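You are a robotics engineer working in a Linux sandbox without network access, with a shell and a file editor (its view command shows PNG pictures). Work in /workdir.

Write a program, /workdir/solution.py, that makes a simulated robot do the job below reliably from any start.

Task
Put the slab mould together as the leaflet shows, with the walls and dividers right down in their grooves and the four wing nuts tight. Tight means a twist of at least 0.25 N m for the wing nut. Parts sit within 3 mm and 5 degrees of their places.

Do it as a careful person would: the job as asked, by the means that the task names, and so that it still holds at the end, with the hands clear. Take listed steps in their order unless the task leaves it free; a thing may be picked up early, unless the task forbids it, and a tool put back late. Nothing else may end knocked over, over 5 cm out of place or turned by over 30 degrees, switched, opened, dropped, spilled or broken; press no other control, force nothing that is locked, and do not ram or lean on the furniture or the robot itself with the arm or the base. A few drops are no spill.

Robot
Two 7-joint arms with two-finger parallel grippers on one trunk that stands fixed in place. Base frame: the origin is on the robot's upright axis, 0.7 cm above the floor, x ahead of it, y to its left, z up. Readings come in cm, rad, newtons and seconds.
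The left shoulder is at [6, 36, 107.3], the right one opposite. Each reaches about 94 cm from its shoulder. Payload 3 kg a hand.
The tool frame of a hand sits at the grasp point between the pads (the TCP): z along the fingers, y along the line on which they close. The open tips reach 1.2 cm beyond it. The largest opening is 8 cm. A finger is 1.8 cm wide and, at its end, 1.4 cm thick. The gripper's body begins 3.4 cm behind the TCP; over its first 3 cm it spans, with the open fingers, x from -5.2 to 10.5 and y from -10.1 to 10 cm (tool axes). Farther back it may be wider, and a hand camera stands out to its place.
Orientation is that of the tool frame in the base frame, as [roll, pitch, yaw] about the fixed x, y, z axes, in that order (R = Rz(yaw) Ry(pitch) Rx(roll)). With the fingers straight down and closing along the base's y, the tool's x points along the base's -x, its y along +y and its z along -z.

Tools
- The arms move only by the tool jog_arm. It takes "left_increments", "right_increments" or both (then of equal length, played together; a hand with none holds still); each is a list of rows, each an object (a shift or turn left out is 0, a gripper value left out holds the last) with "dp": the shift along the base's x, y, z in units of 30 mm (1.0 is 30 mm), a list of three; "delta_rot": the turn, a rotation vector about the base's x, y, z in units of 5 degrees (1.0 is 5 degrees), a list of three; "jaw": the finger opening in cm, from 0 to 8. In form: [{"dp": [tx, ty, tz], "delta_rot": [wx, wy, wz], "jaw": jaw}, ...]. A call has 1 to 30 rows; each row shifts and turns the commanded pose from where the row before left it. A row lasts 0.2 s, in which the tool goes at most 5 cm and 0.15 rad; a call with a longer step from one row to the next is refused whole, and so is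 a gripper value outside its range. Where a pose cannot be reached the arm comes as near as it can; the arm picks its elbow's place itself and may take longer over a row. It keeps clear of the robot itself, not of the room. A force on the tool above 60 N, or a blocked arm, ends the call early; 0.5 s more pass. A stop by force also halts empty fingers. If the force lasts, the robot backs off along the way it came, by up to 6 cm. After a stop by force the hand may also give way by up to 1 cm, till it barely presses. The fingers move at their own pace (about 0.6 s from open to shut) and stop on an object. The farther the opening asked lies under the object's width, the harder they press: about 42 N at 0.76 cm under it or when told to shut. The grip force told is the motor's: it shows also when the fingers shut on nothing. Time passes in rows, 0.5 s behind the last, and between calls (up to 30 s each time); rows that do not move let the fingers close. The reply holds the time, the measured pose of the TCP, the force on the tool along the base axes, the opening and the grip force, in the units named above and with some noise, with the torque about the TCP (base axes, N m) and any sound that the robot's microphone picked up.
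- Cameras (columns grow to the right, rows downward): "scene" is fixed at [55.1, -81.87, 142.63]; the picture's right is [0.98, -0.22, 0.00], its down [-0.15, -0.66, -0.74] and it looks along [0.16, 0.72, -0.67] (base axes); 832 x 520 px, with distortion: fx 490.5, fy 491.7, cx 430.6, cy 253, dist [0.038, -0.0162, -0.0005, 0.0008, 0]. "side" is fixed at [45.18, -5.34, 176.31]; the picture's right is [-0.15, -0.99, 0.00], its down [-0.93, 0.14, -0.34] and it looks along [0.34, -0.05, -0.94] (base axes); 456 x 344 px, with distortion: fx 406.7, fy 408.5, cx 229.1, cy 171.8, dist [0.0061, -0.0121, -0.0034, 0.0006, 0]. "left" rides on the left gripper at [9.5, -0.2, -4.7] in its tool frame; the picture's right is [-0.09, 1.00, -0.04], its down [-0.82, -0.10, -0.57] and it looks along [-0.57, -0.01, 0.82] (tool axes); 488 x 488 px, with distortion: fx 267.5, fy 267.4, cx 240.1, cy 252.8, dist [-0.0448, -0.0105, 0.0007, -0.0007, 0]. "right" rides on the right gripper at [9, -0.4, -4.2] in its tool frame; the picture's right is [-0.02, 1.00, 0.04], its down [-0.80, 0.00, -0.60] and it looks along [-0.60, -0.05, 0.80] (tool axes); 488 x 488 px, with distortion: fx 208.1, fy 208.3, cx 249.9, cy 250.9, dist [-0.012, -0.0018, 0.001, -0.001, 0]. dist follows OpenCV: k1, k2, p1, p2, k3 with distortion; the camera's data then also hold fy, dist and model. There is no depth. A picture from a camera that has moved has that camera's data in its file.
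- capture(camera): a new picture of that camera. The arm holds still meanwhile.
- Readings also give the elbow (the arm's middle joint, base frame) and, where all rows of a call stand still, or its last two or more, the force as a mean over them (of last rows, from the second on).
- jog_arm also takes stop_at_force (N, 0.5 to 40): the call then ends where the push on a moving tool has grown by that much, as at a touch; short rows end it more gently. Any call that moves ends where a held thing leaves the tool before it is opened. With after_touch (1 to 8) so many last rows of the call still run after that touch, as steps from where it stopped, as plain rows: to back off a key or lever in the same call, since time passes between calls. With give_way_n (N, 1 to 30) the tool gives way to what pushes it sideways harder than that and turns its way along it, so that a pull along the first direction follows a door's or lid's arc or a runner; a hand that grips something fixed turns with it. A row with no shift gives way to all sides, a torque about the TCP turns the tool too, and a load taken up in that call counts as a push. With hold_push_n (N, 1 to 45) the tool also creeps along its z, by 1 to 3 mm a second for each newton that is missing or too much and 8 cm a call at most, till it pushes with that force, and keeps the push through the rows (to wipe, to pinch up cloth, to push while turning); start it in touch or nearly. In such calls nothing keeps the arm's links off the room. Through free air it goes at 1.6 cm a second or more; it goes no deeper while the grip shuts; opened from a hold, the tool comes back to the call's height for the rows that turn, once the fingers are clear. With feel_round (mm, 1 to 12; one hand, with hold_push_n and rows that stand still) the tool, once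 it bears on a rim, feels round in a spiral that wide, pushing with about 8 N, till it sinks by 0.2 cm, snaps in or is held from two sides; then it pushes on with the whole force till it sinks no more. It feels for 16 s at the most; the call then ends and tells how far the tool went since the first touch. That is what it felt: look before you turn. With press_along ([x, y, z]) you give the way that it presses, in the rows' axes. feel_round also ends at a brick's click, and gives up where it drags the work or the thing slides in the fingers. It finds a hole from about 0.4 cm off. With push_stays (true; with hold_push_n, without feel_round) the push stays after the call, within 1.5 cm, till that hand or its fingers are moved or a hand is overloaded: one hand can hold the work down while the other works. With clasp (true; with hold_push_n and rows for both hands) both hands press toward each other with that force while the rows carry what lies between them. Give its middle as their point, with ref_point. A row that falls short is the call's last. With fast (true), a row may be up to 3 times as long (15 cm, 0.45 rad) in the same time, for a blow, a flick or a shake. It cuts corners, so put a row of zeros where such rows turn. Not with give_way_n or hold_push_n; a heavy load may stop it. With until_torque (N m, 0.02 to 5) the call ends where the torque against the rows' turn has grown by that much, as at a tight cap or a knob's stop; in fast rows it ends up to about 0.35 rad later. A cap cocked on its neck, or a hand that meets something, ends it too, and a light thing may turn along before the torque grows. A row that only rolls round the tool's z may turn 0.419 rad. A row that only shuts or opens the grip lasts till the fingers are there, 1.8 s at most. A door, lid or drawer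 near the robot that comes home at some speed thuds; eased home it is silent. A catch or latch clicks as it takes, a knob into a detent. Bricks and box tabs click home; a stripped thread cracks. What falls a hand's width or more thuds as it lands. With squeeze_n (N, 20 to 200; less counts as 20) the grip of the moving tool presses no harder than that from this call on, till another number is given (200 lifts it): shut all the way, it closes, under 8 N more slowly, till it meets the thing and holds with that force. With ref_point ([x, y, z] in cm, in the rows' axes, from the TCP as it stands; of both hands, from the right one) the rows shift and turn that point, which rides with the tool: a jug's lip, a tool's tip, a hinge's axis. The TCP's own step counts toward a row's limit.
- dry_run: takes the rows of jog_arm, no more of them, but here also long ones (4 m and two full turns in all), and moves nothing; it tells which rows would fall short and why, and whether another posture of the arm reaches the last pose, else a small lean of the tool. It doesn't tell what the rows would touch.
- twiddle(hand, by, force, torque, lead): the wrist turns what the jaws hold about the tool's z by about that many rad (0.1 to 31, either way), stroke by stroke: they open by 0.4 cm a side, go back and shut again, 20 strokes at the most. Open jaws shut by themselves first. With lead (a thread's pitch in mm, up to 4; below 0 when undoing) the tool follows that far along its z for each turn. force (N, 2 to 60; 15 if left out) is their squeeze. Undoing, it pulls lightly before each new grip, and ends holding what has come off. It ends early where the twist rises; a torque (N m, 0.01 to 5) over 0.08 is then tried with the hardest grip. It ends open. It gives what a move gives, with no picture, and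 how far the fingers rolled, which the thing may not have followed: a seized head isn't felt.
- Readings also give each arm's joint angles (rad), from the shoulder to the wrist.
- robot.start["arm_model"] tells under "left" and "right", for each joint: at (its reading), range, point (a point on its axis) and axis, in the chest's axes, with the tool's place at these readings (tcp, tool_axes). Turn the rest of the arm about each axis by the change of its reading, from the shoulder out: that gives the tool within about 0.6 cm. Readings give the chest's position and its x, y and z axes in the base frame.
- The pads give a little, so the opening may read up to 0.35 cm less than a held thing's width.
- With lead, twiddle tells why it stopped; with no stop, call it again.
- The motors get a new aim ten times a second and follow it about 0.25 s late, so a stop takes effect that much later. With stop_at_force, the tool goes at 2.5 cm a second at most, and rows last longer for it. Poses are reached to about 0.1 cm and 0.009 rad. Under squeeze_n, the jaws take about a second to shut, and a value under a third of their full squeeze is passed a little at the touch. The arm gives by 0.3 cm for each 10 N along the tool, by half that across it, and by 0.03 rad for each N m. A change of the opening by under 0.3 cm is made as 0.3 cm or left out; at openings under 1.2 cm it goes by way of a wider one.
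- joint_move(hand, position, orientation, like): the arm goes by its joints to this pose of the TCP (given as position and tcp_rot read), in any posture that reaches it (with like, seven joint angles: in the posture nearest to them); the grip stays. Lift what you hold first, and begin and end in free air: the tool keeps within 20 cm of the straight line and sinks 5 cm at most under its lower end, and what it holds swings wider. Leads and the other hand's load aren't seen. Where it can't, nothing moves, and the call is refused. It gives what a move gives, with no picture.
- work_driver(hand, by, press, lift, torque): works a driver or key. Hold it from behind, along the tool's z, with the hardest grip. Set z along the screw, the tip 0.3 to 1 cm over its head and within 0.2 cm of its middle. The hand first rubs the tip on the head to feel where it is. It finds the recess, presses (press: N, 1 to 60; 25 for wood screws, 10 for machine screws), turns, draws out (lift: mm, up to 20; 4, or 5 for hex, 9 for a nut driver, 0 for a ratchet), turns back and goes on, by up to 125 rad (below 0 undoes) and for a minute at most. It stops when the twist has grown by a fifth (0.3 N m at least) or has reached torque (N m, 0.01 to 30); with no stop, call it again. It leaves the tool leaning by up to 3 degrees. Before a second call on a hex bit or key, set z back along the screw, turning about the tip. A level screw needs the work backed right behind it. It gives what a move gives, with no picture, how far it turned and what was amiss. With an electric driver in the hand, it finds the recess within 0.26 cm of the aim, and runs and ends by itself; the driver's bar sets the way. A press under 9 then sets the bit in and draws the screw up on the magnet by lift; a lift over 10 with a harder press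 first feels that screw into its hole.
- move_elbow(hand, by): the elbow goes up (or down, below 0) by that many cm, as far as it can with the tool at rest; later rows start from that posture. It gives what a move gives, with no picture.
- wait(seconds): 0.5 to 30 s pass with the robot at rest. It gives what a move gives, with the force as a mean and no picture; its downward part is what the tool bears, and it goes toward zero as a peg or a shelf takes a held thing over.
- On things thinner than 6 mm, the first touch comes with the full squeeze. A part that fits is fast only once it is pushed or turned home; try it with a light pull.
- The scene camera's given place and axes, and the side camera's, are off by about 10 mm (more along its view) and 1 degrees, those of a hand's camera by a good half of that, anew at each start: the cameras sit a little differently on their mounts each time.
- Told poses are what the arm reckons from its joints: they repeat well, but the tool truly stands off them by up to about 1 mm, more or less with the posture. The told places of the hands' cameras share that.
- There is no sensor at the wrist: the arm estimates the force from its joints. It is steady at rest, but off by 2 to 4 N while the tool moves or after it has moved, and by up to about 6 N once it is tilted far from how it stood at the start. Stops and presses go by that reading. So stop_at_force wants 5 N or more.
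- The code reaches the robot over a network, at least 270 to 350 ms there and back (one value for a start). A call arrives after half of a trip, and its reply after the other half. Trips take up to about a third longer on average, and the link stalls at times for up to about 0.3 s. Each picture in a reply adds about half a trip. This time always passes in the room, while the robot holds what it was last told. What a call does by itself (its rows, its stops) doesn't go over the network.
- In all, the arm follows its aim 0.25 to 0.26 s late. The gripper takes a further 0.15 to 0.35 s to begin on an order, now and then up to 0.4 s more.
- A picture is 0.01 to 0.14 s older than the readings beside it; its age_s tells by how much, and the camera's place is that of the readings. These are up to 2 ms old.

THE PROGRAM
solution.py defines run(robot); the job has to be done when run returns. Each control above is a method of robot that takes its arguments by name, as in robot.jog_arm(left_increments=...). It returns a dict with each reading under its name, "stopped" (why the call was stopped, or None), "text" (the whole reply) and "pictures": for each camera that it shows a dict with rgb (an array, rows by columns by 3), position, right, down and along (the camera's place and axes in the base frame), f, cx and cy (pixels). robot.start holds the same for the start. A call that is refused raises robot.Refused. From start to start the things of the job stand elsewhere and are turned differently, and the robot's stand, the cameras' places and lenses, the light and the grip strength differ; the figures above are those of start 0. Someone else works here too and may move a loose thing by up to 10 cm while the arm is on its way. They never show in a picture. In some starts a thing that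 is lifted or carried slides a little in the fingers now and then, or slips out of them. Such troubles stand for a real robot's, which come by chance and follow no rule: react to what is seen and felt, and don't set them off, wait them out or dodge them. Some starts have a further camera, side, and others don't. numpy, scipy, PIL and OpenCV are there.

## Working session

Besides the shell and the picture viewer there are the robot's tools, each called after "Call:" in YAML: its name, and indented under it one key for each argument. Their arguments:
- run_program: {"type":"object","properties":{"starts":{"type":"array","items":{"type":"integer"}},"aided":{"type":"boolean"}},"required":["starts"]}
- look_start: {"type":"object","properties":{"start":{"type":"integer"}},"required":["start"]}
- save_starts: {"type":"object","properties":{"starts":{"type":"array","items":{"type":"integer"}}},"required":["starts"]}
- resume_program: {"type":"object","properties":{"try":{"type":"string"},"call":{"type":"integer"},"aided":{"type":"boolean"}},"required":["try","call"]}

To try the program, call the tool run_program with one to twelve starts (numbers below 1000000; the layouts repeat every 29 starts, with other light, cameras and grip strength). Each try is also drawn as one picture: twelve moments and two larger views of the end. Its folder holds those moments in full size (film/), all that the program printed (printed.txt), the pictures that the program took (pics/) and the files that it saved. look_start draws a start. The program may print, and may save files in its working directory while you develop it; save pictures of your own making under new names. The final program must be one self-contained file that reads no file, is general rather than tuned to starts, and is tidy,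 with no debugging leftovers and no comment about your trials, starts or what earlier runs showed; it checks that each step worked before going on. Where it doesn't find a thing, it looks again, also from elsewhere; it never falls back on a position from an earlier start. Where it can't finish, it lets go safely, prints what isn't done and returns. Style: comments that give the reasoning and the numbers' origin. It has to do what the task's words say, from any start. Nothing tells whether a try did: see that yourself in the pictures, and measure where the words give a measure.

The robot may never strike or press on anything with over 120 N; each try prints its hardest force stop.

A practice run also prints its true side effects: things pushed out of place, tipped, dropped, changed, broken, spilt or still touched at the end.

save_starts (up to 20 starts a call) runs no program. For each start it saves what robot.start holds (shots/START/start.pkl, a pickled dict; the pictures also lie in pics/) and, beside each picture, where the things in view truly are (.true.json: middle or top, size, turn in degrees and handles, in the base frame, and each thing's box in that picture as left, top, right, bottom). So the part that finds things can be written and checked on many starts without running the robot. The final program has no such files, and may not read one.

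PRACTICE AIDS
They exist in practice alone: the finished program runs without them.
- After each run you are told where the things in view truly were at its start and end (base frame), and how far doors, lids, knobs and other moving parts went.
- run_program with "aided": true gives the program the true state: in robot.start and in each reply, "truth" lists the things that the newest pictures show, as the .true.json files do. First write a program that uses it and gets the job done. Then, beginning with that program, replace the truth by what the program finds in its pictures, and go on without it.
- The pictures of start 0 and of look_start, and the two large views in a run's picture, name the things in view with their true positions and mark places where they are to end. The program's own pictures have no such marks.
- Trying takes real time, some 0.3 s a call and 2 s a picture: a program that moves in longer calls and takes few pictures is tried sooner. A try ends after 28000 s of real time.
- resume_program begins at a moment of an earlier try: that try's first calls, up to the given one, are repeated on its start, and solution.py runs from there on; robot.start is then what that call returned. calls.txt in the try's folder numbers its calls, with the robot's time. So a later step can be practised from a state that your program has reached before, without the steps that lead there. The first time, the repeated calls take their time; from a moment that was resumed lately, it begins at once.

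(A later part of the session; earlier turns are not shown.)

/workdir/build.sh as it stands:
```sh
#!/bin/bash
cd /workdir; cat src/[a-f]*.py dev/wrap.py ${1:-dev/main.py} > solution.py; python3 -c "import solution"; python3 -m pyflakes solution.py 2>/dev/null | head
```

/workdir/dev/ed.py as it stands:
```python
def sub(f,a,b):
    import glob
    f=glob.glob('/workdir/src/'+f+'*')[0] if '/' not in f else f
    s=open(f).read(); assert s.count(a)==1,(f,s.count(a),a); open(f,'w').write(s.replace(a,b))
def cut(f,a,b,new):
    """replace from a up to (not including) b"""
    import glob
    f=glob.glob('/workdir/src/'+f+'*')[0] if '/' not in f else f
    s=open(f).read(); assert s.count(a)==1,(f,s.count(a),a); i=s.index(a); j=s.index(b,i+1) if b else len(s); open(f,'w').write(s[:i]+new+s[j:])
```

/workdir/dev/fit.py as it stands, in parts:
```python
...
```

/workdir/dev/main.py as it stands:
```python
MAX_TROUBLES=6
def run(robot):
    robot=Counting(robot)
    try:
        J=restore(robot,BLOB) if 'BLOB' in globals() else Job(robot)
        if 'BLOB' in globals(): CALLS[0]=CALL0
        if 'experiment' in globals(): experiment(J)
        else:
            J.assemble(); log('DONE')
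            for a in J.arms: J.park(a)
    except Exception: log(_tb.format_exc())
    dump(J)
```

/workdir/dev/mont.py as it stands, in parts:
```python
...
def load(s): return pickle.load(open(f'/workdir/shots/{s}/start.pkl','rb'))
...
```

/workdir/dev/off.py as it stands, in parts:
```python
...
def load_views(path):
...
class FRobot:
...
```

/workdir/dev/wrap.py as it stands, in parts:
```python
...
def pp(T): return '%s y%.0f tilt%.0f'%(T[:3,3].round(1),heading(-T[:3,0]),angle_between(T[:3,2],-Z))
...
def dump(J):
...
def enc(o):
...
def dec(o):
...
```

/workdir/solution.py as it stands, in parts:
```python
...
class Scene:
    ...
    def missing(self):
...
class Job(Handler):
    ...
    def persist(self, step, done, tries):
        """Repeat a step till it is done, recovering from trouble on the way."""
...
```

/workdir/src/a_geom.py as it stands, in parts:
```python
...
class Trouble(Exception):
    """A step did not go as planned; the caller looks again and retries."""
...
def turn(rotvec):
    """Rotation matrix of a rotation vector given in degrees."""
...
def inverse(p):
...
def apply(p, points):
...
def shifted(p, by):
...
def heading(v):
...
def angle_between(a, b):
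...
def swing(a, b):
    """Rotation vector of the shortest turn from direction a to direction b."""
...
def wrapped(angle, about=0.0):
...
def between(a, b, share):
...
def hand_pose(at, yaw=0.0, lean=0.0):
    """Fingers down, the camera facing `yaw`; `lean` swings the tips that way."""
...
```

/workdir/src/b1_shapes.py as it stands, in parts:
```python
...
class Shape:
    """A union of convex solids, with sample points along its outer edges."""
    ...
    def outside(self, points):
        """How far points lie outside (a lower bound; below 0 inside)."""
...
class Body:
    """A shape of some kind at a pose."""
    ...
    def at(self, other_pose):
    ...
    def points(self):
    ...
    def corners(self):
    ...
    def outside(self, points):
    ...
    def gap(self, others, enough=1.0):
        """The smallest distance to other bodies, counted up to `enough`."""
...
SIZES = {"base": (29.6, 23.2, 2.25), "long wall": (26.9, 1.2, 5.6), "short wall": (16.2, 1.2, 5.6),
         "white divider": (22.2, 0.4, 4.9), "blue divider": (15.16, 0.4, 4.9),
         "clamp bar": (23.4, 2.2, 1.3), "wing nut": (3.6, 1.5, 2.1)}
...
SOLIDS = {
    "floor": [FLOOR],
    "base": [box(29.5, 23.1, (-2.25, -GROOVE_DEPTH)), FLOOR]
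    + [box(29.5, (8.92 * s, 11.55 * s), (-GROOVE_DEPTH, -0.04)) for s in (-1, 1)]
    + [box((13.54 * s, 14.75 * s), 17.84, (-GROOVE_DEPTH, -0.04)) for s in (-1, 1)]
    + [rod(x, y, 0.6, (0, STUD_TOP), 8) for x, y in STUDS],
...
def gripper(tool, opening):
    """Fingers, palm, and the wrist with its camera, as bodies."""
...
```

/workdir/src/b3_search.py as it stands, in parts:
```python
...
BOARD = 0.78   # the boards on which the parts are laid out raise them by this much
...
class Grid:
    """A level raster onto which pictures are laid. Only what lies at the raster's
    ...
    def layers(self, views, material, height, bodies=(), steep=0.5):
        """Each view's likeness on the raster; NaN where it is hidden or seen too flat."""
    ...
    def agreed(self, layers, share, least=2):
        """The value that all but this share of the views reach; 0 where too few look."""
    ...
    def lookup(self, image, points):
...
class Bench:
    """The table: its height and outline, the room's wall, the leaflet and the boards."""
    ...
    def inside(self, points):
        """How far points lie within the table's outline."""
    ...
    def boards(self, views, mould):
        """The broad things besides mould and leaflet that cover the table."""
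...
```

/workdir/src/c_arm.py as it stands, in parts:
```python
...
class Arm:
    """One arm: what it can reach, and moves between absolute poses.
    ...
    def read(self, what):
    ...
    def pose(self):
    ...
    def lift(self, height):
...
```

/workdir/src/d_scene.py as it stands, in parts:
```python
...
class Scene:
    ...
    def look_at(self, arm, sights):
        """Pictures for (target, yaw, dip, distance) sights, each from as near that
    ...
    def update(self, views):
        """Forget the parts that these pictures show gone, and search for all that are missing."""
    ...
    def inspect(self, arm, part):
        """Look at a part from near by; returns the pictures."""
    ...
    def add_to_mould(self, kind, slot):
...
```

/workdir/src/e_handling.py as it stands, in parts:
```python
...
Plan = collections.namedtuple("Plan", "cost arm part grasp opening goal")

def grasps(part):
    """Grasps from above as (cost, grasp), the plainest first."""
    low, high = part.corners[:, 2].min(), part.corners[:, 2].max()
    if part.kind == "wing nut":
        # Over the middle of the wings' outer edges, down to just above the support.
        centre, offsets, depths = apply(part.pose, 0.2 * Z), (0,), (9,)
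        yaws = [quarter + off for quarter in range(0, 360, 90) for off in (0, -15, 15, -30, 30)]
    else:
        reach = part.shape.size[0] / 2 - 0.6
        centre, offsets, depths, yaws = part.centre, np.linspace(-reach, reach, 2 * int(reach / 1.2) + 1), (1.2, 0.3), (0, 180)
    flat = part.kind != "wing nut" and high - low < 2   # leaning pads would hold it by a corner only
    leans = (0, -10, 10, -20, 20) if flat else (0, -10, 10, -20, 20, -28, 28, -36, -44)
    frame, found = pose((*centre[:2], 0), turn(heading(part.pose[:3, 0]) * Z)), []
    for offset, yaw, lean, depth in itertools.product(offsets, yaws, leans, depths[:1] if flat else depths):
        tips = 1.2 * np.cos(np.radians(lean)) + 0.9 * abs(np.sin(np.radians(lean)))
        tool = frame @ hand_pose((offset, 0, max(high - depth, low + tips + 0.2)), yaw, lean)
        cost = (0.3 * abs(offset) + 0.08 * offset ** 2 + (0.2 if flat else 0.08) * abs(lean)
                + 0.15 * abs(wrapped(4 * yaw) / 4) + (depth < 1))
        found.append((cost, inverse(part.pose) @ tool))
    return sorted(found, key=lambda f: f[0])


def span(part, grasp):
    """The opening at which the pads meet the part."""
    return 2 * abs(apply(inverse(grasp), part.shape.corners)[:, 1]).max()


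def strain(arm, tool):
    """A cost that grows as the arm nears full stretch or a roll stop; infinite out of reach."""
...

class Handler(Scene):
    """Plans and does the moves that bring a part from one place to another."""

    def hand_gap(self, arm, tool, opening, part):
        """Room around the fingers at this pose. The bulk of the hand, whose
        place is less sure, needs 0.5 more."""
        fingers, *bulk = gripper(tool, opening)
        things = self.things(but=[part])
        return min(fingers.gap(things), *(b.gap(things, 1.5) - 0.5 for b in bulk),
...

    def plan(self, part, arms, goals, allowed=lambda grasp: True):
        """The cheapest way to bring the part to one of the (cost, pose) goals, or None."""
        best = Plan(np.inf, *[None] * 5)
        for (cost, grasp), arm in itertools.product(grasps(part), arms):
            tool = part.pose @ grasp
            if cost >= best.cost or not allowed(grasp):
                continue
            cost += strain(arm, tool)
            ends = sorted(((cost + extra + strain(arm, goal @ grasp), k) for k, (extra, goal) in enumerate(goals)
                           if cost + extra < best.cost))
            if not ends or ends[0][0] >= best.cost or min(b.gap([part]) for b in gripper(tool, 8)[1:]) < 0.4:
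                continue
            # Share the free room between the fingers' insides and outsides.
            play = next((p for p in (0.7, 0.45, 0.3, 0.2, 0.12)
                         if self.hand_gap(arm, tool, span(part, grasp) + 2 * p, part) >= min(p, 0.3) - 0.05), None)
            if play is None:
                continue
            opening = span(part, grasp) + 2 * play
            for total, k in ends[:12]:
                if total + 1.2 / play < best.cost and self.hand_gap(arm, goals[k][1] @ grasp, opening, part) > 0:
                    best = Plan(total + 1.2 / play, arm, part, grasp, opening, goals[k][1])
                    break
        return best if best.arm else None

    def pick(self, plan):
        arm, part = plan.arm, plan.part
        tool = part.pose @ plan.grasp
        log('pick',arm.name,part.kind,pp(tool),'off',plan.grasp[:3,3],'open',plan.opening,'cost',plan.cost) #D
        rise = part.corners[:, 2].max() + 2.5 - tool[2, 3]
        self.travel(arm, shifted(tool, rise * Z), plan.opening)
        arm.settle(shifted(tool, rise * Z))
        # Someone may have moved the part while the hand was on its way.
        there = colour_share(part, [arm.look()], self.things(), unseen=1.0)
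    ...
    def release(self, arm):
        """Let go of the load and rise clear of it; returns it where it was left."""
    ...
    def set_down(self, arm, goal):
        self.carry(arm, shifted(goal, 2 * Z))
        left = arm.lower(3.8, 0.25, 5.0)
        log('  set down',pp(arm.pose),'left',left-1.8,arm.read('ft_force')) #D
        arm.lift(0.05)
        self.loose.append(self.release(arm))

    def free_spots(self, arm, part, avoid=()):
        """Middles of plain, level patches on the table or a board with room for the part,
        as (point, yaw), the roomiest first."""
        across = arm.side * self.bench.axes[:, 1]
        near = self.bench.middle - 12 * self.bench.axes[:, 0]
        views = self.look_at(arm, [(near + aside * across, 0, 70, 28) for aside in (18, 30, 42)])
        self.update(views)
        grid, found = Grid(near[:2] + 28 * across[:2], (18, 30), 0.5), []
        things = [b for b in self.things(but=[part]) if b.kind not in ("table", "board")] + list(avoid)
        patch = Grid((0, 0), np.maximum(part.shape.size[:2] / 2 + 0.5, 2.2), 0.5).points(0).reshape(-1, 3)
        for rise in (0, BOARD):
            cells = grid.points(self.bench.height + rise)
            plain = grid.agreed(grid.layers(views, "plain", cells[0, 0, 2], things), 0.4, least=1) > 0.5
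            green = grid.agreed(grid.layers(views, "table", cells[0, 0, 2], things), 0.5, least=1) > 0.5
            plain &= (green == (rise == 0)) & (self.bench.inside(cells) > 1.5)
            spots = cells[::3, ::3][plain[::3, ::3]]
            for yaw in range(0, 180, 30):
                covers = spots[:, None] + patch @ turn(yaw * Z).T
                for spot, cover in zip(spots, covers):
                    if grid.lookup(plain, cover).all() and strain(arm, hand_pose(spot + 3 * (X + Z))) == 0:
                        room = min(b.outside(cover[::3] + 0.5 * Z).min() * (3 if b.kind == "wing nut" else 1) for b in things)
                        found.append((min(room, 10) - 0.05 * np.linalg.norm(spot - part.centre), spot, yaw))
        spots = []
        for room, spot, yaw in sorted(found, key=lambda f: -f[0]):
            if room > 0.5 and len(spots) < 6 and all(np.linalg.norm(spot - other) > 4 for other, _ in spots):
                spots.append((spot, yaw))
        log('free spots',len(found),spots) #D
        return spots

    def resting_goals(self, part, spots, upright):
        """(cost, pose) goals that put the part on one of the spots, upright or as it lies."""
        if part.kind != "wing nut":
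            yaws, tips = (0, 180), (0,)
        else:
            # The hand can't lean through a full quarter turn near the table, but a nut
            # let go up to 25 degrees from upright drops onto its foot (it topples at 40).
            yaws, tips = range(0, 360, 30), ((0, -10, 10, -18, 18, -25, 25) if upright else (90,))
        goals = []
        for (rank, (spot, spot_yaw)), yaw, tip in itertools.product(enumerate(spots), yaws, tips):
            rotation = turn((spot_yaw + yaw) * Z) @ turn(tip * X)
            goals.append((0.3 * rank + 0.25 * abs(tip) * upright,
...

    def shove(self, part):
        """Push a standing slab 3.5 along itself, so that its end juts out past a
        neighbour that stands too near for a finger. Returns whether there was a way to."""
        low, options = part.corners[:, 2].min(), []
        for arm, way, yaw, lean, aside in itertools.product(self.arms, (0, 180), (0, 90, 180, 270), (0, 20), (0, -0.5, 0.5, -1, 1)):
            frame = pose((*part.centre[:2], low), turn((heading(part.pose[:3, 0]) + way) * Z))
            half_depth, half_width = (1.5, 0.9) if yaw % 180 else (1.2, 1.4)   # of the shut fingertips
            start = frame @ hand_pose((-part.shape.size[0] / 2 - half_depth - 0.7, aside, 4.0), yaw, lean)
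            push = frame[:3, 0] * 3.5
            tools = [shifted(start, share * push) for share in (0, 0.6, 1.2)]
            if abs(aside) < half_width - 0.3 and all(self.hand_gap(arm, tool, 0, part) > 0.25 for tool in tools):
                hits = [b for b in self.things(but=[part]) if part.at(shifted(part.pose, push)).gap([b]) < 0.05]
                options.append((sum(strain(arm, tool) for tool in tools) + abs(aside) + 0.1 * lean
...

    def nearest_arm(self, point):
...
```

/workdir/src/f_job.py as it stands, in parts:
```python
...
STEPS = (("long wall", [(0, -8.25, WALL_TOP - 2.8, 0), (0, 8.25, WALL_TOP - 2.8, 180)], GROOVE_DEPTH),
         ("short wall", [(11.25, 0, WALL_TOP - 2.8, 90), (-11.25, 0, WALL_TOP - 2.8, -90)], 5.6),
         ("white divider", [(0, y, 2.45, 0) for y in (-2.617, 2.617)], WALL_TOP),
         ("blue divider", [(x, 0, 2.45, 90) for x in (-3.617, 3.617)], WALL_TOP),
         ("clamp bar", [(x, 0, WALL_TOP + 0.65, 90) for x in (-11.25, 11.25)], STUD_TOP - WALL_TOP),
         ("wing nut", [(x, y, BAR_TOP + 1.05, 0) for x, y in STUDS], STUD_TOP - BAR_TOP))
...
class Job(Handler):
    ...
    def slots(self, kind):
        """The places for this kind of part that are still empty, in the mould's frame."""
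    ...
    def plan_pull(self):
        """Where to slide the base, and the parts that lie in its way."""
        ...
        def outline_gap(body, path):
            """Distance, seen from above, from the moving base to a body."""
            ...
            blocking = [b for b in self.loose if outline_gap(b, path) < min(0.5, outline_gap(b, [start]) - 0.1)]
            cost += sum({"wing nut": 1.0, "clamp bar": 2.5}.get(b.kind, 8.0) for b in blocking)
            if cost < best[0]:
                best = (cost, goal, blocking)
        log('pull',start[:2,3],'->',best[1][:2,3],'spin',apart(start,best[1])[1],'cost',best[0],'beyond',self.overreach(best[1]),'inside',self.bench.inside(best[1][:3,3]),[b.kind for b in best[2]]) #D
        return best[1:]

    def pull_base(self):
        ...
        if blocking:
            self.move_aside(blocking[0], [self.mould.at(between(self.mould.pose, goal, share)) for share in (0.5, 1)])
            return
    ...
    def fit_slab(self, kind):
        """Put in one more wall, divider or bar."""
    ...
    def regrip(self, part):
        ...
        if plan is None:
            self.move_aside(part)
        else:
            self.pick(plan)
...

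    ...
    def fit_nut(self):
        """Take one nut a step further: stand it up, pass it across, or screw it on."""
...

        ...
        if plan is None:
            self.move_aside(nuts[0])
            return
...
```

```bash
cd /workdir; cat runs/019_start1/log.txt | cut -c1-530
```

```text
   0.0   elbow left 0.77 0.26 2
 896.9 update [('wing nu', 0.85), ('wing nu', 0.94), ('wing nu', 0.99), ('wing nu', 0.99)]
 896.9 nut fit 0.29 (array([ 0.13,  0.12, -0.1 ]), array([0., 0., 1.]))
 896.9 pick left wing nut [69.  19.2 76.8] y13 tilt0 off [0.   0.   0.41] open 2.81 cost 1.71
 904.7   there 0.96 opening 2.77
 909.1   left 0.05 grip 1.26 span 1.41 dz 0.02 [1.5 0.5 0.9]
 922.8 mould [-0.02 -0.24  0.03] 0.43
 922.8   stud [-0.02  0.12  0.01] 0.66
 929.0   STOP left stopped in row 9 (left hand): the force on the tool changed by as much as was asked; the commanded pose now lies on the row's line [-0.1 -0.2  1.2] 
 929.0   on stud -0.35 [-0.1 -0.2  1.2]
 932.0   turned -0.41 [-8.7  3.9  5.5] [0.04 0.08 0.07] 1.26
 934.1   pulled 0.16 [-2.1 -2.7 -5.6] 1.26
 944.8   stroke 181 of 180 [-0.12 -0.05 -0.  ] 1.26 1.26 [-3.7 -0.8  0.3] [-0.09  0.05  0.01]
 953.8   stroke 179 of 179 [-0.15 -0.05 -0.07] 1.26 1.26 [-4.2 -2.3  0.1] [ 0.1  -0.11  0.09]
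 962.6   stroke 181 of 180 [-0.18 -0.02 -0.02] 1.26 1.26 [-4.9 -1.6  0.1] [ 0.16 -0.08  0.  ]
 971.7   stroke 179 of 179 [-0.21 -0.05 -0.09] 1.26 1.26 [-2.9  0.4 -0.1] [0.04 0.09 0.1 ]
 980.2   stroke 180 of 179 [-0.18 -0.05 -0.09] 1.26 1.26 [-3.3 -1.7  0.5] [ 0.14 -0.03 -0.07]
 989.4   stroke 180 of 179 [-0.16 -0.03 -0.11] 1.26 1.26 [-2.5 -0.7  0.3] [0.21 0.01 0.08]
 997.7   stroke 179 of 179 [-0.2  -0.01 -0.07] 1.26 1.26 [-2.9 -1.1  0.1] [0.   0.18 0.09]
1006.7   stroke 180 of 179 [-0.16 -0.04  0.03] 1.22 1.22 [-2.8 -0.2 -0.2] [-0.04  0.25  0.07]
1015.5   stroke 180 of 179 [-0.18 -0.03 -0.03] 1.22 1.22 [-2.8 -0.5  0.3] [ 0.13  0.11 -0.04]
1018.8 CHECKPOINT 440 a cpu 4
1032.9 update [('wing nu', 0.91), ('wing nu', 1.0), ('wing nu', 1.0)]
1032.9 free spots 697 [(array([65.1 , 22.23, 75.55]), 120), (array([69.6 , 20.73, 75.55]), 90), (array([65.1 , 26.73, 75.55]), 0), (array([72.6 , 23.73, 75.55]), 0), (array([72.6 , 28.23, 75.55]), 0), (array([77.1 , 23.73, 75.55]), 0)]
1046.1 update [('wing nu', 0.83), ('wing nu', 0.99), ('wing nu', 0.99)]
1046.1 nut fit 0.44 (array([ 0.23,  0.16, -0.11]), array([-0.42,  0.91,  0.  ]))
1046.1 aside wing nut to [65.1  22.23 76.25] [0. 1. 0.]
1046.1 pick left wing nut [62.4 19.1 76.7] y-28 tilt0 off [-0.22  0.48  0.2 ] open 3.77 cost 1.71
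1053.9   there 0.93 opening 3.74
1058.5   STOP left stopped in row 4 (left hand): the force on the tool changed by as much as was asked; the commanded pose now lies on the row's line [0.6 0.2 0. ] 
1065.4   left -0.04 grip 1.66 span 2.37 dz -0.03 [ 0.2  0.2 -0.4]
1066.8   elbow left 2.04 0.41 1
1075.7   STOP left stopped in row 10 (left hand): the force on the tool changed by as much as was asked; the commanded pose now lies on the row's lin [ 1.3  0.2 -1.1] 
1075.7   set down [65.  22.5 76.9] y-120 tilt25 left 0.18 [ 1.3  0.2 -1.1]
1079.9 CHECKPOINT 465 b cpu 9
1089.8 mould [ 0.06 -0.09  0.11] 0.61
1095.9 left -0.01
1171.1 slow 0 15(15):-0.10/1.22 19(19):-0.15/1.22 23(23):-0.16/1.22 27(27):-0.13/1.22 31(31):0.05/1.22 35(35):-0.07/1.22 39(39):-0.02/1.22 43(43):0.02/1.22 47(47):-0.07/1.22 51(51):-0.02/1.22 55(55):-0.01/1.22 59(59):-0.14/1.22 63(63):-0.10/1.22 67(67):-0.13/1.22 71(71):-0.06/1.22 75(75):0.00/1.22 79(79):-0.06/1.22 83(83):0.01/1.22 87(87):0.02/1.22 91(91):-0.02/1.22 95(95):0.00/1.22 99(99):0.03/1.22 103(103):0.08/1.22 107(107):0.05/1.22 111(111):-0.12/1.22 115(115):-0.03/1.22 119(119):-0.08/1.22 123(123):-0.03/1.22 127(127):
1250.0 slow 1 15(15):-0.09/1.22 19(19):-0.13/1.22 23(23):-0.21/1.22 27(27):-0.03/1.22 31(31):-0.02/1.22 35(35):0.05/1.22 39(39):-0.03/1.22 43(43):0.00/1.22 47(47):-0.07/1.22 51(51):-0.02/1.22 55(55):-0.02/1.22 59(59):0.00/1.22 63(63):0.00/1.22 67(67):0.04/1.22 71(71):0.08/1.22 75(75):0.04/1.22 79(79):0.03/1.22 83(83):0.01/1.22 87(87):-0.03/1.22 91(91):0.02/1.22 95(95):0.04/1.22 99(99):-0.02/1.22 103(103):-0.05/1.22 107(107):-0.08/1.22 111(111):-0.07/1.22 115(115):0.08/1.22 119(119):-0.07/1.22 123(123):0.02/1.22 127(127):0.03
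1328.1 slow 2 15(15):-0.07/1.22 19(19):-0.09/1.22 23(23):-0.02/1.22 27(27):-0.07/1.22 31(31):0.04/1.22 35(35):-0.06/1.22 39(39):0.01/1.22 43(43):0.00/1.22 47(47):-0.01/1.22 51(51):-0.01/1.22 55(55):0.01/1.22 59(59):-0.02/1.22 63(63):-0.04/1.22 67(67):-0.02/1.22 71(71):-0.10/1.22 75(75):-0.08/1.22 79(79):-0.13/1.22 83(83):-0.06/1.22 87(87):0.01/1.22 91(91):0.10/1.22 95(95):0.03/1.22 99(99):0.02/1.22 103(102):0.05/1.22 107(107):0.06/1.22 111(111):-0.10/1.22 115(115):-0.08/1.22 119(119):-0.09/1.22 123(123):-0.07/1.22 127(127):0
1407.5 slow 3 15(15):-0.09/1.22 19(19):-0.03/1.22 23(23):-0.05/1.22 27(27):-0.08/1.22 31(31):0.03/1.22 35(35):0.05/1.22 39(39):-0.06/1.22 43(43):0.09/1.22 47(47):-0.04/1.22 51(51):-0.07/1.22 55(55):-0.06/1.22 59(59):-0.09/1.22 63(63):-0.01/1.22 67(67):-0.08/1.22 71(71):0.00/1.22 75(75):-0.11/1.22 79(79):-0.06/1.22 83(83):-0.08/1.22 87(87):-0.10/1.22 91(91):0.00/1.22 95(95):-0.08/1.22 99(99):-0.09/1.22 103(103):0.01/1.22 107(107):-0.03/1.22 111(111):0.03/1.22 115(115):0.01/1.22 119(119):0.19/1.22 123(123):0.01/1.22 127(127):-
1488.5 slow 4 15(15):-0.05/1.26 19(19):-0.11/1.26 23(23):0.06/1.26 27(27):-0.07/1.26 31(31):0.03/1.26 35(35):0.07/1.26 39(39):-0.08/1.26 43(43):-0.11/1.26 47(47):-0.01/1.26 51(51):0.08/1.26 55(55):0.02/1.26 59(59):-0.05/1.26 63(63):-0.18/1.26 67(67):-0.13/1.26 71(71):-0.05/1.26 75(75):-0.04/1.26 79(79):-0.01/1.26 83(82):0.09/1.26 87(86):-0.07/1.26 91(90):-0.21/1.26 95(94):-0.07/1.26 99(99):0.02/1.26 103(102):0.06/1.26 107(107):0.09/1.26 111(110):-0.03/1.26 115(115):-0.07/1.26 119(118):-0.04/1.26 123(123):-0.09/1.26 127(127):
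1567.8 slow 5 15(15):0.02/1.26 19(19):0.02/1.26 23(23):-0.01/1.26 27(27):0.11/1.26 31(31):0.11/1.26 35(35):-0.01/1.26 39(39):0.10/1.26 43(43):0.09/1.26 47(47):0.03/1.26 51(51):0.06/1.26 55(55):0.03/1.26 59(59):-0.01/1.26 63(63):-0.07/1.26 67(67):-0.03/1.26 71(71):-0.05/1.26 75(74):-0.05/1.26 79(79):0.03/1.26 83(83):0.06/1.26 87(87):0.08/1.26 91(91):0.03/1.26 95(95):-0.05/1.26 99(99):-0.05/1.26 103(103):-0.14/1.26 107(107):0.03/1.26 111(111):-0.04/1.26 115(115):0.10/1.26 119(119):0.04/1.26 123(123):-0.14/1.26 127(127):-0.07/1
1647.2 slow 6 15(15):-0.07/1.26 19(19):-0.12/1.26 23(23):-0.04/1.26 27(27):0.04/1.26 31(31):-0.03/1.26 35(35):-0.07/1.26 39(38):-0.13/1.26 43(43):-0.03/1.26 47(47):-0.02/1.26 51(51):0.05/1.26 55(55):0.08/1.26 59(59):-0.03/1.26 63(63):0.03/1.26 67(67):-0.02/1.26 71(71):0.06/1.26 75(75):0.11/1.26 79(79):0.04/1.26 83(83):-0.08/1.26 87(87):0.04/1.26 91(91):0.07/1.26 95(95):-0.03/1.26 99(99):0.00/1.26 103(103):0.04/1.26 107(107):0.14/1.26 111(111):0.06/1.26 115(115):0.08/1.26 119(119):-0.02/1.26 123(123):0.07/1.26 127(127):-0.01/
1681.7 slow 7 15(15):-0.04/1.26 19(19):-0.01/1.26 23(23):-0.10/1.26 27(27):0.19/1.26 31(31):0.19/1.26 35(35):0.10/1.26 39(39):0.14/1.26 43(43):0.01/1.26 47(47):0.10/1.26 51(51):0.15/1.26 55(55):0.08/1.26 59(59):0.09/1.26 63(63):0.15/1.26 67(67):0.39/1.30 71(70):0.87/1.33
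1686.7 Traceback (most recent call last):
  File "solution.py", line 2048, in run
    if 'experiment' in globals(): experiment(J)
                                  ~~~~~~~~~~^^^
  File "solution.py", line 2076, in experiment
    slow(B,.45); slow(A,.45); slow(B,2.5)
                 ~~~~^^^^^^^
  File "solution.py", line 2063, in slow
    J.circle(arm,J.nut_hold(arm,nut)[0][:3,3]+4*Z,WINGS_CLEAR); arm.settle(shifted(J.wound_up(arm,J.nut_hold(arm,nut)[0][:3,3]),4*Z)); log('left',arm.lower(4))
    ~~~~~~~~^^^^^^^^^^^^^^^^^^^^^^^^^^^^^^^^^^^^^^^^^^^^^^^^^^
  File "solution.py", line 1822, in circle
    self.travel(arm, self.wound_up(arm, at) @ HALF_TURN, opening)
    ~~~~~~~~~~~^^^^^^^^^^^^^^^^^^^^^^^^^^^^^^^^^^^^^^^^^^^^^^^^^^
  File "solution.py", line 1135, in travel
    raise Trouble(f"no free way for the {arm.name} hand")
<run_path>.Trouble: no free way for the left hand
```

```bash
cd /workdir && python3 - <<'EOF'
exec(open('dev/ed.py').read())
cut('e_','def grasps(part):','def span(','''def grasps(part):
    """Grasps from above as (cost, grasp), the plainest first."""
    low, high = part.corners[:, 2].min(), part.corners[:, 2].max()
    if part.kind == "wing nut":
        # Over the middle of the wings' outer edges, down to just above the support.
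        centre, offsets, depths, leans = apply(part.pose, 0.3 * Z), (0,), (9,), (0, 10, 15, -15, -30)
        yaws = [quarter + off for quarter in range(0, 360, 90) for off in (0, -15, 15, -30, 30)]
    else:
        reach = part.shape.size[0] / 2 - 0.6
        centre, offsets, yaws = part.centre, np.linspace(-reach, reach, 2 * int(reach / 1.2) + 1), (0, 180)
        depths, leans = (1.2, 0.3), (0, -10, 10, -20, 20, -28, 28, -36, -44)
    flat = high - low < 2.5   # far-leaning pads would hold it by a corner only
    frame, found = pose((*centre[:2], 0), turn(heading(part.pose[:3, 0]) * Z)), []
    for offset, yaw, lean, depth in itertools.product(offsets, yaws, leans[:5] if flat else leans, depths[:1] if flat else depths):
        tips = 1.2 * np.cos(np.radians(lean)) + 0.9 * abs(np.sin(np.radians(lean)))
        tool = frame @ hand_pose((offset, 0, max(high - depth, low + tips + 0.2)), yaw, lean)
        cost = (0.3 * abs(offset) + 0.08 * offset ** 2 + (0.2 if flat else 0.08) * abs(lean)
                + 0.15 * abs(wrapped(4 * yaw) / 4) + (depth < 1))
        found.append((cost, inverse(part.pose) @ tool))
    return sorted(found, key=lambda f: f[0])


''')
cut('e_','    def plan(self','    def pick(','''    def plan(self, part, arms, goals, allowed=lambda grasp: True, useful=lambda: True):
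        """The cheapest way to bring the part to one of the (cost, pose) goals, or None.
        `useful` is asked with the part at a goal, and tells if the work can go on from there."""
        @functools.lru_cache(maxsize=None)
        def leads_on(k):
            with supposing(part, goals[k][1]):
                return useful()

        best = Plan(np.inf, *[None] * 5)
        for (cost, grasp), arm in itertools.product(grasps(part), arms):
            tool = part.pose @ grasp
            if cost >= best.cost or not allowed(grasp):
                continue
            cost += strain(arm, tool)
            if cost >= best.cost or min(b.gap([part]) for b in gripper(tool, 8)[1:]) < 0.4:
                continue
            # Share the free room between the fingers' insides and outsides.
            play = next((p for p in (0.7, 0.45, 0.3, 0.2, 0.12) if cost + 1.2 / p < best.cost
                         and self.hand_gap(arm, tool, span(part, grasp) + 2 * p, part) >= min(p, 0.3) - 0.05), None)
            if play is None:
                continue
            cost, opening = cost + 1.2 / play, span(part, grasp) + 2 * play
            for total, k in sorted((cost + extra + strain(arm, goal @ grasp), k) for k, (extra, goal) in enumerate(goals)
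                                   if cost + extra < best.cost):
                if total < best.cost and self.hand_gap(arm, goals[k][1] @ grasp, opening, part) > 0 and leads_on(k):
                    best = Plan(total, arm, part, grasp, opening, goals[k][1])
        return best if best.arm else None

''')
sub('e_','''class Handler(Scene):''','''def by_wing_tips(grasp):
    """Whether a grasp on a nut that lies on its side can stand it up: the pads close
    square to the bore, and the hand leans toward the wings' side."""
    return abs(grasp[2, 1]) < 0.1 and grasp[2, 2] < -0.1


@contextlib.contextmanager
def supposing(part, other_pose):
    true_pose, part.pose = part.pose, other_pose
    try:
        yield
    finally:
        part.pose = true_pose


class Handler(Scene):''')
cut('e_','    def free_spots(','    def shove(','''    def free_spots(self, arm, part, avoid=()):
        """Plain, level patches on the table or a board with room for the part, as
        (point, yaw), the roomiest first. A nut's patch has room for a leaning hand too."""
        across = arm.side * self.bench.axes[:, 1]
        near = self.bench.middle + (self.bench.inside(self.bench.middle) - 10).clip(None, 15) * -self.bench.axes[:, 0]
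        views = self.look_at(arm, [(near + aside * across, 0, 70, 28) for aside in (18, 30, 42)])
        self.update(views)
        grid, found = Grid(near[:2] + 28 * across[:2], (18, 30), 0.5), []
        things = [b for b in self.things(but=[part]) if b.kind not in ("table", "board")] + list(avoid)
        patch = (Grid((3, 0), (5.2, 2.2), 0.5) if part.kind == "wing nut" else
                 Grid((0, 0), (part.shape.size[0] / 2 + 0.5, 2.2), 0.5)).points(0).reshape(-1, 3)
        for rise in (0, BOARD):
            cells = grid.points(self.bench.height + rise)
            plain = grid.agreed(grid.layers(views, "plain", cells[0, 0, 2], things), 0.4, least=1) > 0.5
            green = grid.agreed(grid.layers(views, "table", cells[0, 0, 2], things), 0.5, least=1) > 0.5
            plain &= (green == (rise == 0)) & (self.bench.inside(cells) > 1.5)
            spots = [s for s in cells[::3, ::3][plain[::3, ::3]] if strain(arm, hand_pose(s + 3 * (X + Z))) == 0]
            for spot, yaw in itertools.product(spots, range(0, 360, 30)):
                if grid.lookup(plain, spot + patch @ turn(yaw * Z).T).all():
                    along = spot + 0.5 * Z + np.outer(np.linspace(-0.5, 0.5, 9), turn(yaw * Z) @ (part.shape.size * X))
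                    room = min(b.outside(along).min() * (3 if b.kind == "wing nut" else 1) for b in things)
                    found += [(min(room, 12) - 0.05 * np.linalg.norm(spot - part.centre), spot, yaw)] * int(room > 2.5)
        spots = []
        for _, spot, yaw in sorted(found, key=lambda f: -f[0]):
            alike = [np.linalg.norm(spot - other) for other, other_yaw in spots if other_yaw == yaw]
            if len(alike) < 5 and min(alike, default=9) > 4:
                spots.append((spot, yaw))
        log('free spots',len(found),len(spots),spots[:2]) #D
        return spots

    def plan_aside(self, part, arm, spots, useful):
        """The plan that stands a part on one of the spots. Where a nut that lies on its
        side has no room for that, the plan lays it where it has."""
        lying = part.kind == "wing nut" and part.pose[2, 2] < 0.9
        roll = heading(part.pose[2, 1::-1]) if lying else 0

        def goals(tips, yaws):
            found = []
            for (rank, (spot, spot_yaw)), yaw, tip in itertools.product(enumerate(spots), yaws, tips):
                rotation = turn((spot_yaw + yaw) * Z) @ turn(tip * X) @ turn(roll * Z)
                found.append((0.05 * rank + 0.3 * (tip - tips[0]), pose(spot - (part.shape.corners @ rotation[2]).min() * Z, rotation)))
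            return found

        def stand_up():
            # Near the table the hand can lean through 65 degrees only, but a nut let
            # go 25 or 30 degrees from upright rocks onto its foot (it topples at 42).
            return self.plan(part, [arm], goals((25, 30), (-90,)), by_wing_tips)

        if lying:
            return stand_up() or self.plan(part, [arm], goals((90,), (0, 90, 180, 270)), useful=stand_up)
        return self.plan(part, [arm], goals((0,), (0, 90) if part.kind == "wing nut" else (0,)), useful=useful)

    def move_aside(self, parts, avoid=(), useful=lambda part: True):
        """Bring the first of these parts that can be moved to a place with room around it."""
        arm = self.nearest_arm(parts[0].centre)
        spots = self.free_spots(arm, parts[0], avoid)
        for part in parts:
            plan_now = functools.partial(self.plan_aside, part, arm, spots, functools.partial(useful, part))
            if part in self.loose and (part is parts[-1] or plan_now()):
                self.inspect(arm, part)
                plan = part in self.loose and plan_now()
                if plan:
                    log('aside',part.kind,'to',plan.goal[:3,3],plan.goal[2,:3],pp(plan.goal@plan.grasp)) #D
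                    self.pick(plan)
                    self.set_down(arm, plan.goal)
                    return
        raise Trouble(f"found no way to move the {parts[0].kind}")

''')
sub('e_','''        arm.lift(0.05)
        self.loose.append(self.release(arm))
''','''        arm.lift(0.05)
        part = self.release(arm)
        if part.pose[2, 2] > 0.8:   # it rocks onto its foot
            foot = apply(part.pose, part.shape.low * Z) * (1, 1, 0) + part.at(goal).corners[:, 2].min() * Z
            part.pose = pose(foot - part.shape.low * Z, turn(swing(part.pose[:3, 2], Z)) @ part.pose[:3, :3])
        self.loose.append(part)
''')
sub('f_','self.move_aside(blocking[0], [','self.move_aside(blocking[:1], [')
sub('f_','''            self.move_aside(part)
''','''            self.move_aside([part])
''')
sub('f_','self.move_aside(nuts[0])','self.move_aside(nuts, useful=plan_for)')
sub('f_','''            cost += sum({"wing nut": 1.0, "clamp bar": 2.5}.get(b.kind, 8.0) for b in blocking)
''','''            cost += sum({"wing nut": 1.0, "clamp bar": 2.5}.get(b.kind, 8.0) for b in blocking)
            # The hand will need room between the finished mould and the nuts.
            cost += sum(0.03 * max(0, 5 - outline_gap(b, [goal]).clip(0)) ** 2 for b in self.loose if b.kind == "wing nut")
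''')
EOF
ls /tmp/cal.pkl && cp /tmp/cal.pkl dev/cal.pkl
cat > dev/scenes.py <<'EOF'
# builds the surveyed scene of every layout once (dev/scenes.pkl); scene(s) gives a Job with mock motion
import sys; _a=sys.argv; sys.argv=['x']
exec(open('/workdir/dev/fit.py').read()); sys.argv=_a
cal=pickle.load(open('/workdir/dev/cal.pkl','rb')); _log=log
def views_of(s):
    V,arms=load_views(f'/workdir/runs/010_start{s}')
    for h in arms: arms[h].mount,T,sc,arms[h].white=cal[s,h]
    return V,T,sc
def scene(s):
    global log
    V,T,sc=views_of(s); J=Job(FRobot(s)); vs=[v for v in V if v.tag=='survey']; f=f'/workdir/dev/scene{s}.pkl'
    if not os.path.exists(f):
        J.shapes={k:Shape(SOLIDS[k],sc,.25 if k=='wing nut' else .5) for k in SIZES}; J.mould=Body('base',J.shapes['base'],T)
        l,log=log,lambda *a:0
        J.bench=Bench(V,J.mould); J.fixtures=J.bench.fixtures; J.room=J.bench.room; J.boards=J.bench.boards(vs,J.mould); J.update(vs); log=l
        pickle.dump(enc({k:v for k,v in J.__dict__.items() if k not in ('robot','arms')}),open(f,'wb'))
    J.__dict__.update(dec(pickle.load(open(f,'rb'))))
    return J,vs
STARTS=sorted({k[0] for k in cal},key=lambda s:s%29)
EOF
cat > dev/plans.py <<'EOF'
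# plays the whole job on paper for each layout
exec(open('/workdir/dev/scenes.py').read())
for s in eval(sys.argv[1]):
    J,vs=scene(s); t=time.time(); O=[]
    def log(*a):
        if a[0]=='pull': O.append('pull(c%.1f b%.1f%s)'%(a[7],a[9],''.join(' '+k for k in a[-1])))
        if a[0]=='free spots': O.append('spots%d'%a[2])
        if a[0]=='shove': O.append('SHOVE%.0f'%a[2])
    checkpoint=lambda *a:0; MAX_TROUBLES=0
    J.look_at=lambda arm,sights:[v for v in vs if v.arm.name==arm.name]; J.update=lambda v:0; J.inspect=lambda *a:0; J.park=lambda a:0
    def pick(p): J.loose.remove(p.part); p.arm.load=p.part; O.append('%s:%s%.0f'%(p.part.kind[:2],p.arm.name[0],p.cost))
    def set_down(arm,goal):
        part=arm.load.at(goal); arm.load=None; O.append('>down(tip%.0f z%.0f)'%(angle_between(goal[:3,2],Z),goal[2,3]-J.bench.height))
        if goal[2,2]>.8: part.pose=pose((*goal[:2,3],part.corners[:,2].min()-part.shape.low[2]),turn(swing(goal[:3,2],Z))@goal[:3,:3])
        J.loose.append(part)
    def insert(arm,slot): J.add_to_mould(arm.load.kind,slot); arm.load=None
    def do_shove(arm,part,tools,push): part.pose=shifted(part.pose,push)
    J.pick,J.set_down,J.insert,J.push_along=pick,set_down,insert,do_shove; J.start_nut=J.let_go_of_nut=J.travel=lambda *a:0; J.stroke=lambda *a:0
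    Arm.lift=Arm.slide=lambda *a,**k:0; Arm.lower=lambda *a,**k:0
    try:
        for _ in range(5):
            g,bl=J.plan_pull()
            if not bl: break
            J.move_aside(bl[:1],[J.mould.at(between(J.mould.pose,g,sh)) for sh in (.5,1)])
        J.mould.pose=g
        for kind,_,_ in STEPS:
            for i in range(12):
                if not J.slots(kind): break
                if len(sys.argv)>2 and kind!='wing nut':
                    J.loose.remove(next(b for b in J.loose if b.kind==kind)); J.add_to_mould(kind,J.slots(kind)[0]); continue
                J.fit_nut() if kind=='wing nut' else J.fit_slab(kind)
            else: raise Trouble('LOOP')
    except Trouble as e: O.append('TROUBLE '+str(e))
    print(s%29,' '.join(O),'%.0fs'%(time.time()-t),flush=True)
EOF
export OMP_NUM_THREADS=1; (python3 dev/plans.py 'STARTS[::2]' nuts > /tmp/a.txt 2>&1 &) ; timeout 560 python3 dev/plans.py 'STARTS[1::2]' nuts; cat /tmp/a.txt
```

```text
/tmp/cal.pkl
1 pull(c0.4 b-1.1) wi:l2 spots60 wi:l10 >down(tip30 z1) wi:l2 spots60 wi:l2 >down(tip0 z1) wi:l2 spots60 wi:l4 >down(tip0 z1) wi:l22 >down(tip0 z9) wi:r2 4s
4 pull(c1.1 b-0.6) wi:l2 spots59 wi:l2 >down(tip90 z1) spots59 wi:l5 >down(tip25 z1) wi:l2 spots59 wi:l5 >down(tip30 z1) wi:l2 spots59 TROUBLE found no way to move the wing nut 7s
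7 pull(c2.2 b-1.5 wing nut) spots60 TROUBLE found no way to move the wing nut 5s
12 pull(c0.3 b-1.5) wi:l2 wi:l8 spots60 wi:l9 >down(tip30 z1) wi:l2 spots60 wi:l2 >down(tip90 z1) spots60 wi:l6 >down(tip30 z1) wi:l22 >down(tip0 z9) wi:r2 4s
14 pull(c0.5 b-1.1) wi:l2 spots60 wi:l2 >down(tip90 z1) spots60 wi:l7 >down(tip25 z1) wi:l2 spots60 TROUBLE found no way to move the wing nut 9s
25 pull(c2.9 b-0.9) wi:l2 wi:l4 spots60 wi:l5 >down(tip25 z1) wi:l2 spots60 wi:l2 >down(tip90 z1) spots60 wi:l6 >down(tip25 z1) wi:l22 >down(tip0 z10) wi:r2 3s
0 pull(c3.1 b-1.7 clamp bar) spots14 cl:r3 >down(tip0 z1) pull(c0.6 b-1.7) wi:l2 wi:l2 wi:l4 spots60 TROUBLE found no way to move the wing nut 6s
3 pull(c0.6 b-1.0) wi:l2 wi:l2 spots60 wi:l2 >down(tip90 z1) spots60 wi:l4 >down(tip25 z1) wi:l2 spots60 wi:l4 >down(tip25 z1) wi:l22 >down(tip0 z9) wi:r2 3s
6 pull(c0.5 b-1.3) wi:l2 spots60 wi:l2 >down(tip90 z1) spots60 wi:l5 >down(tip25 z1) wi:l2 spots60 wi:l13 >down(tip25 z1) wi:l2 spots60 wi:l10 >down(tip25 z1) wi:l22 >down(tip0 z9) wi:r2 5s
10 pull(c2.7 b-1.0) wi:l2 wi:l2 spots60 wi:l4 >down(tip25 z1) wi:l2 spots60 wi:l4 >down(tip25 z1) wi:l22 >down(tip0 z9) wi:r2 2s
13 pull(c1.6 b-1.1) wi:l2 wi:l2 spots60 wi:l6 >down(tip90 z1) spots60 wi:l4 >down(tip90 z1) spots60 wi:l10 >down(tip30 z1) wi:l2 spots60 wi:l6 >down(tip25 z1) wi:l22 >down(tip0 z9) wi:r2 6s
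```

```bash
cd /workdir && cat > dev/x3.py <<'EOF'
def experiment(J):
    J.persist(J.survey, lambda: J.surveyed, 3); checkpoint(J,'surveyed'); log('missing',J.missing())
EOF
./build.sh; cat dev/x3.py >> solution.py
```

```text
(no output)
```

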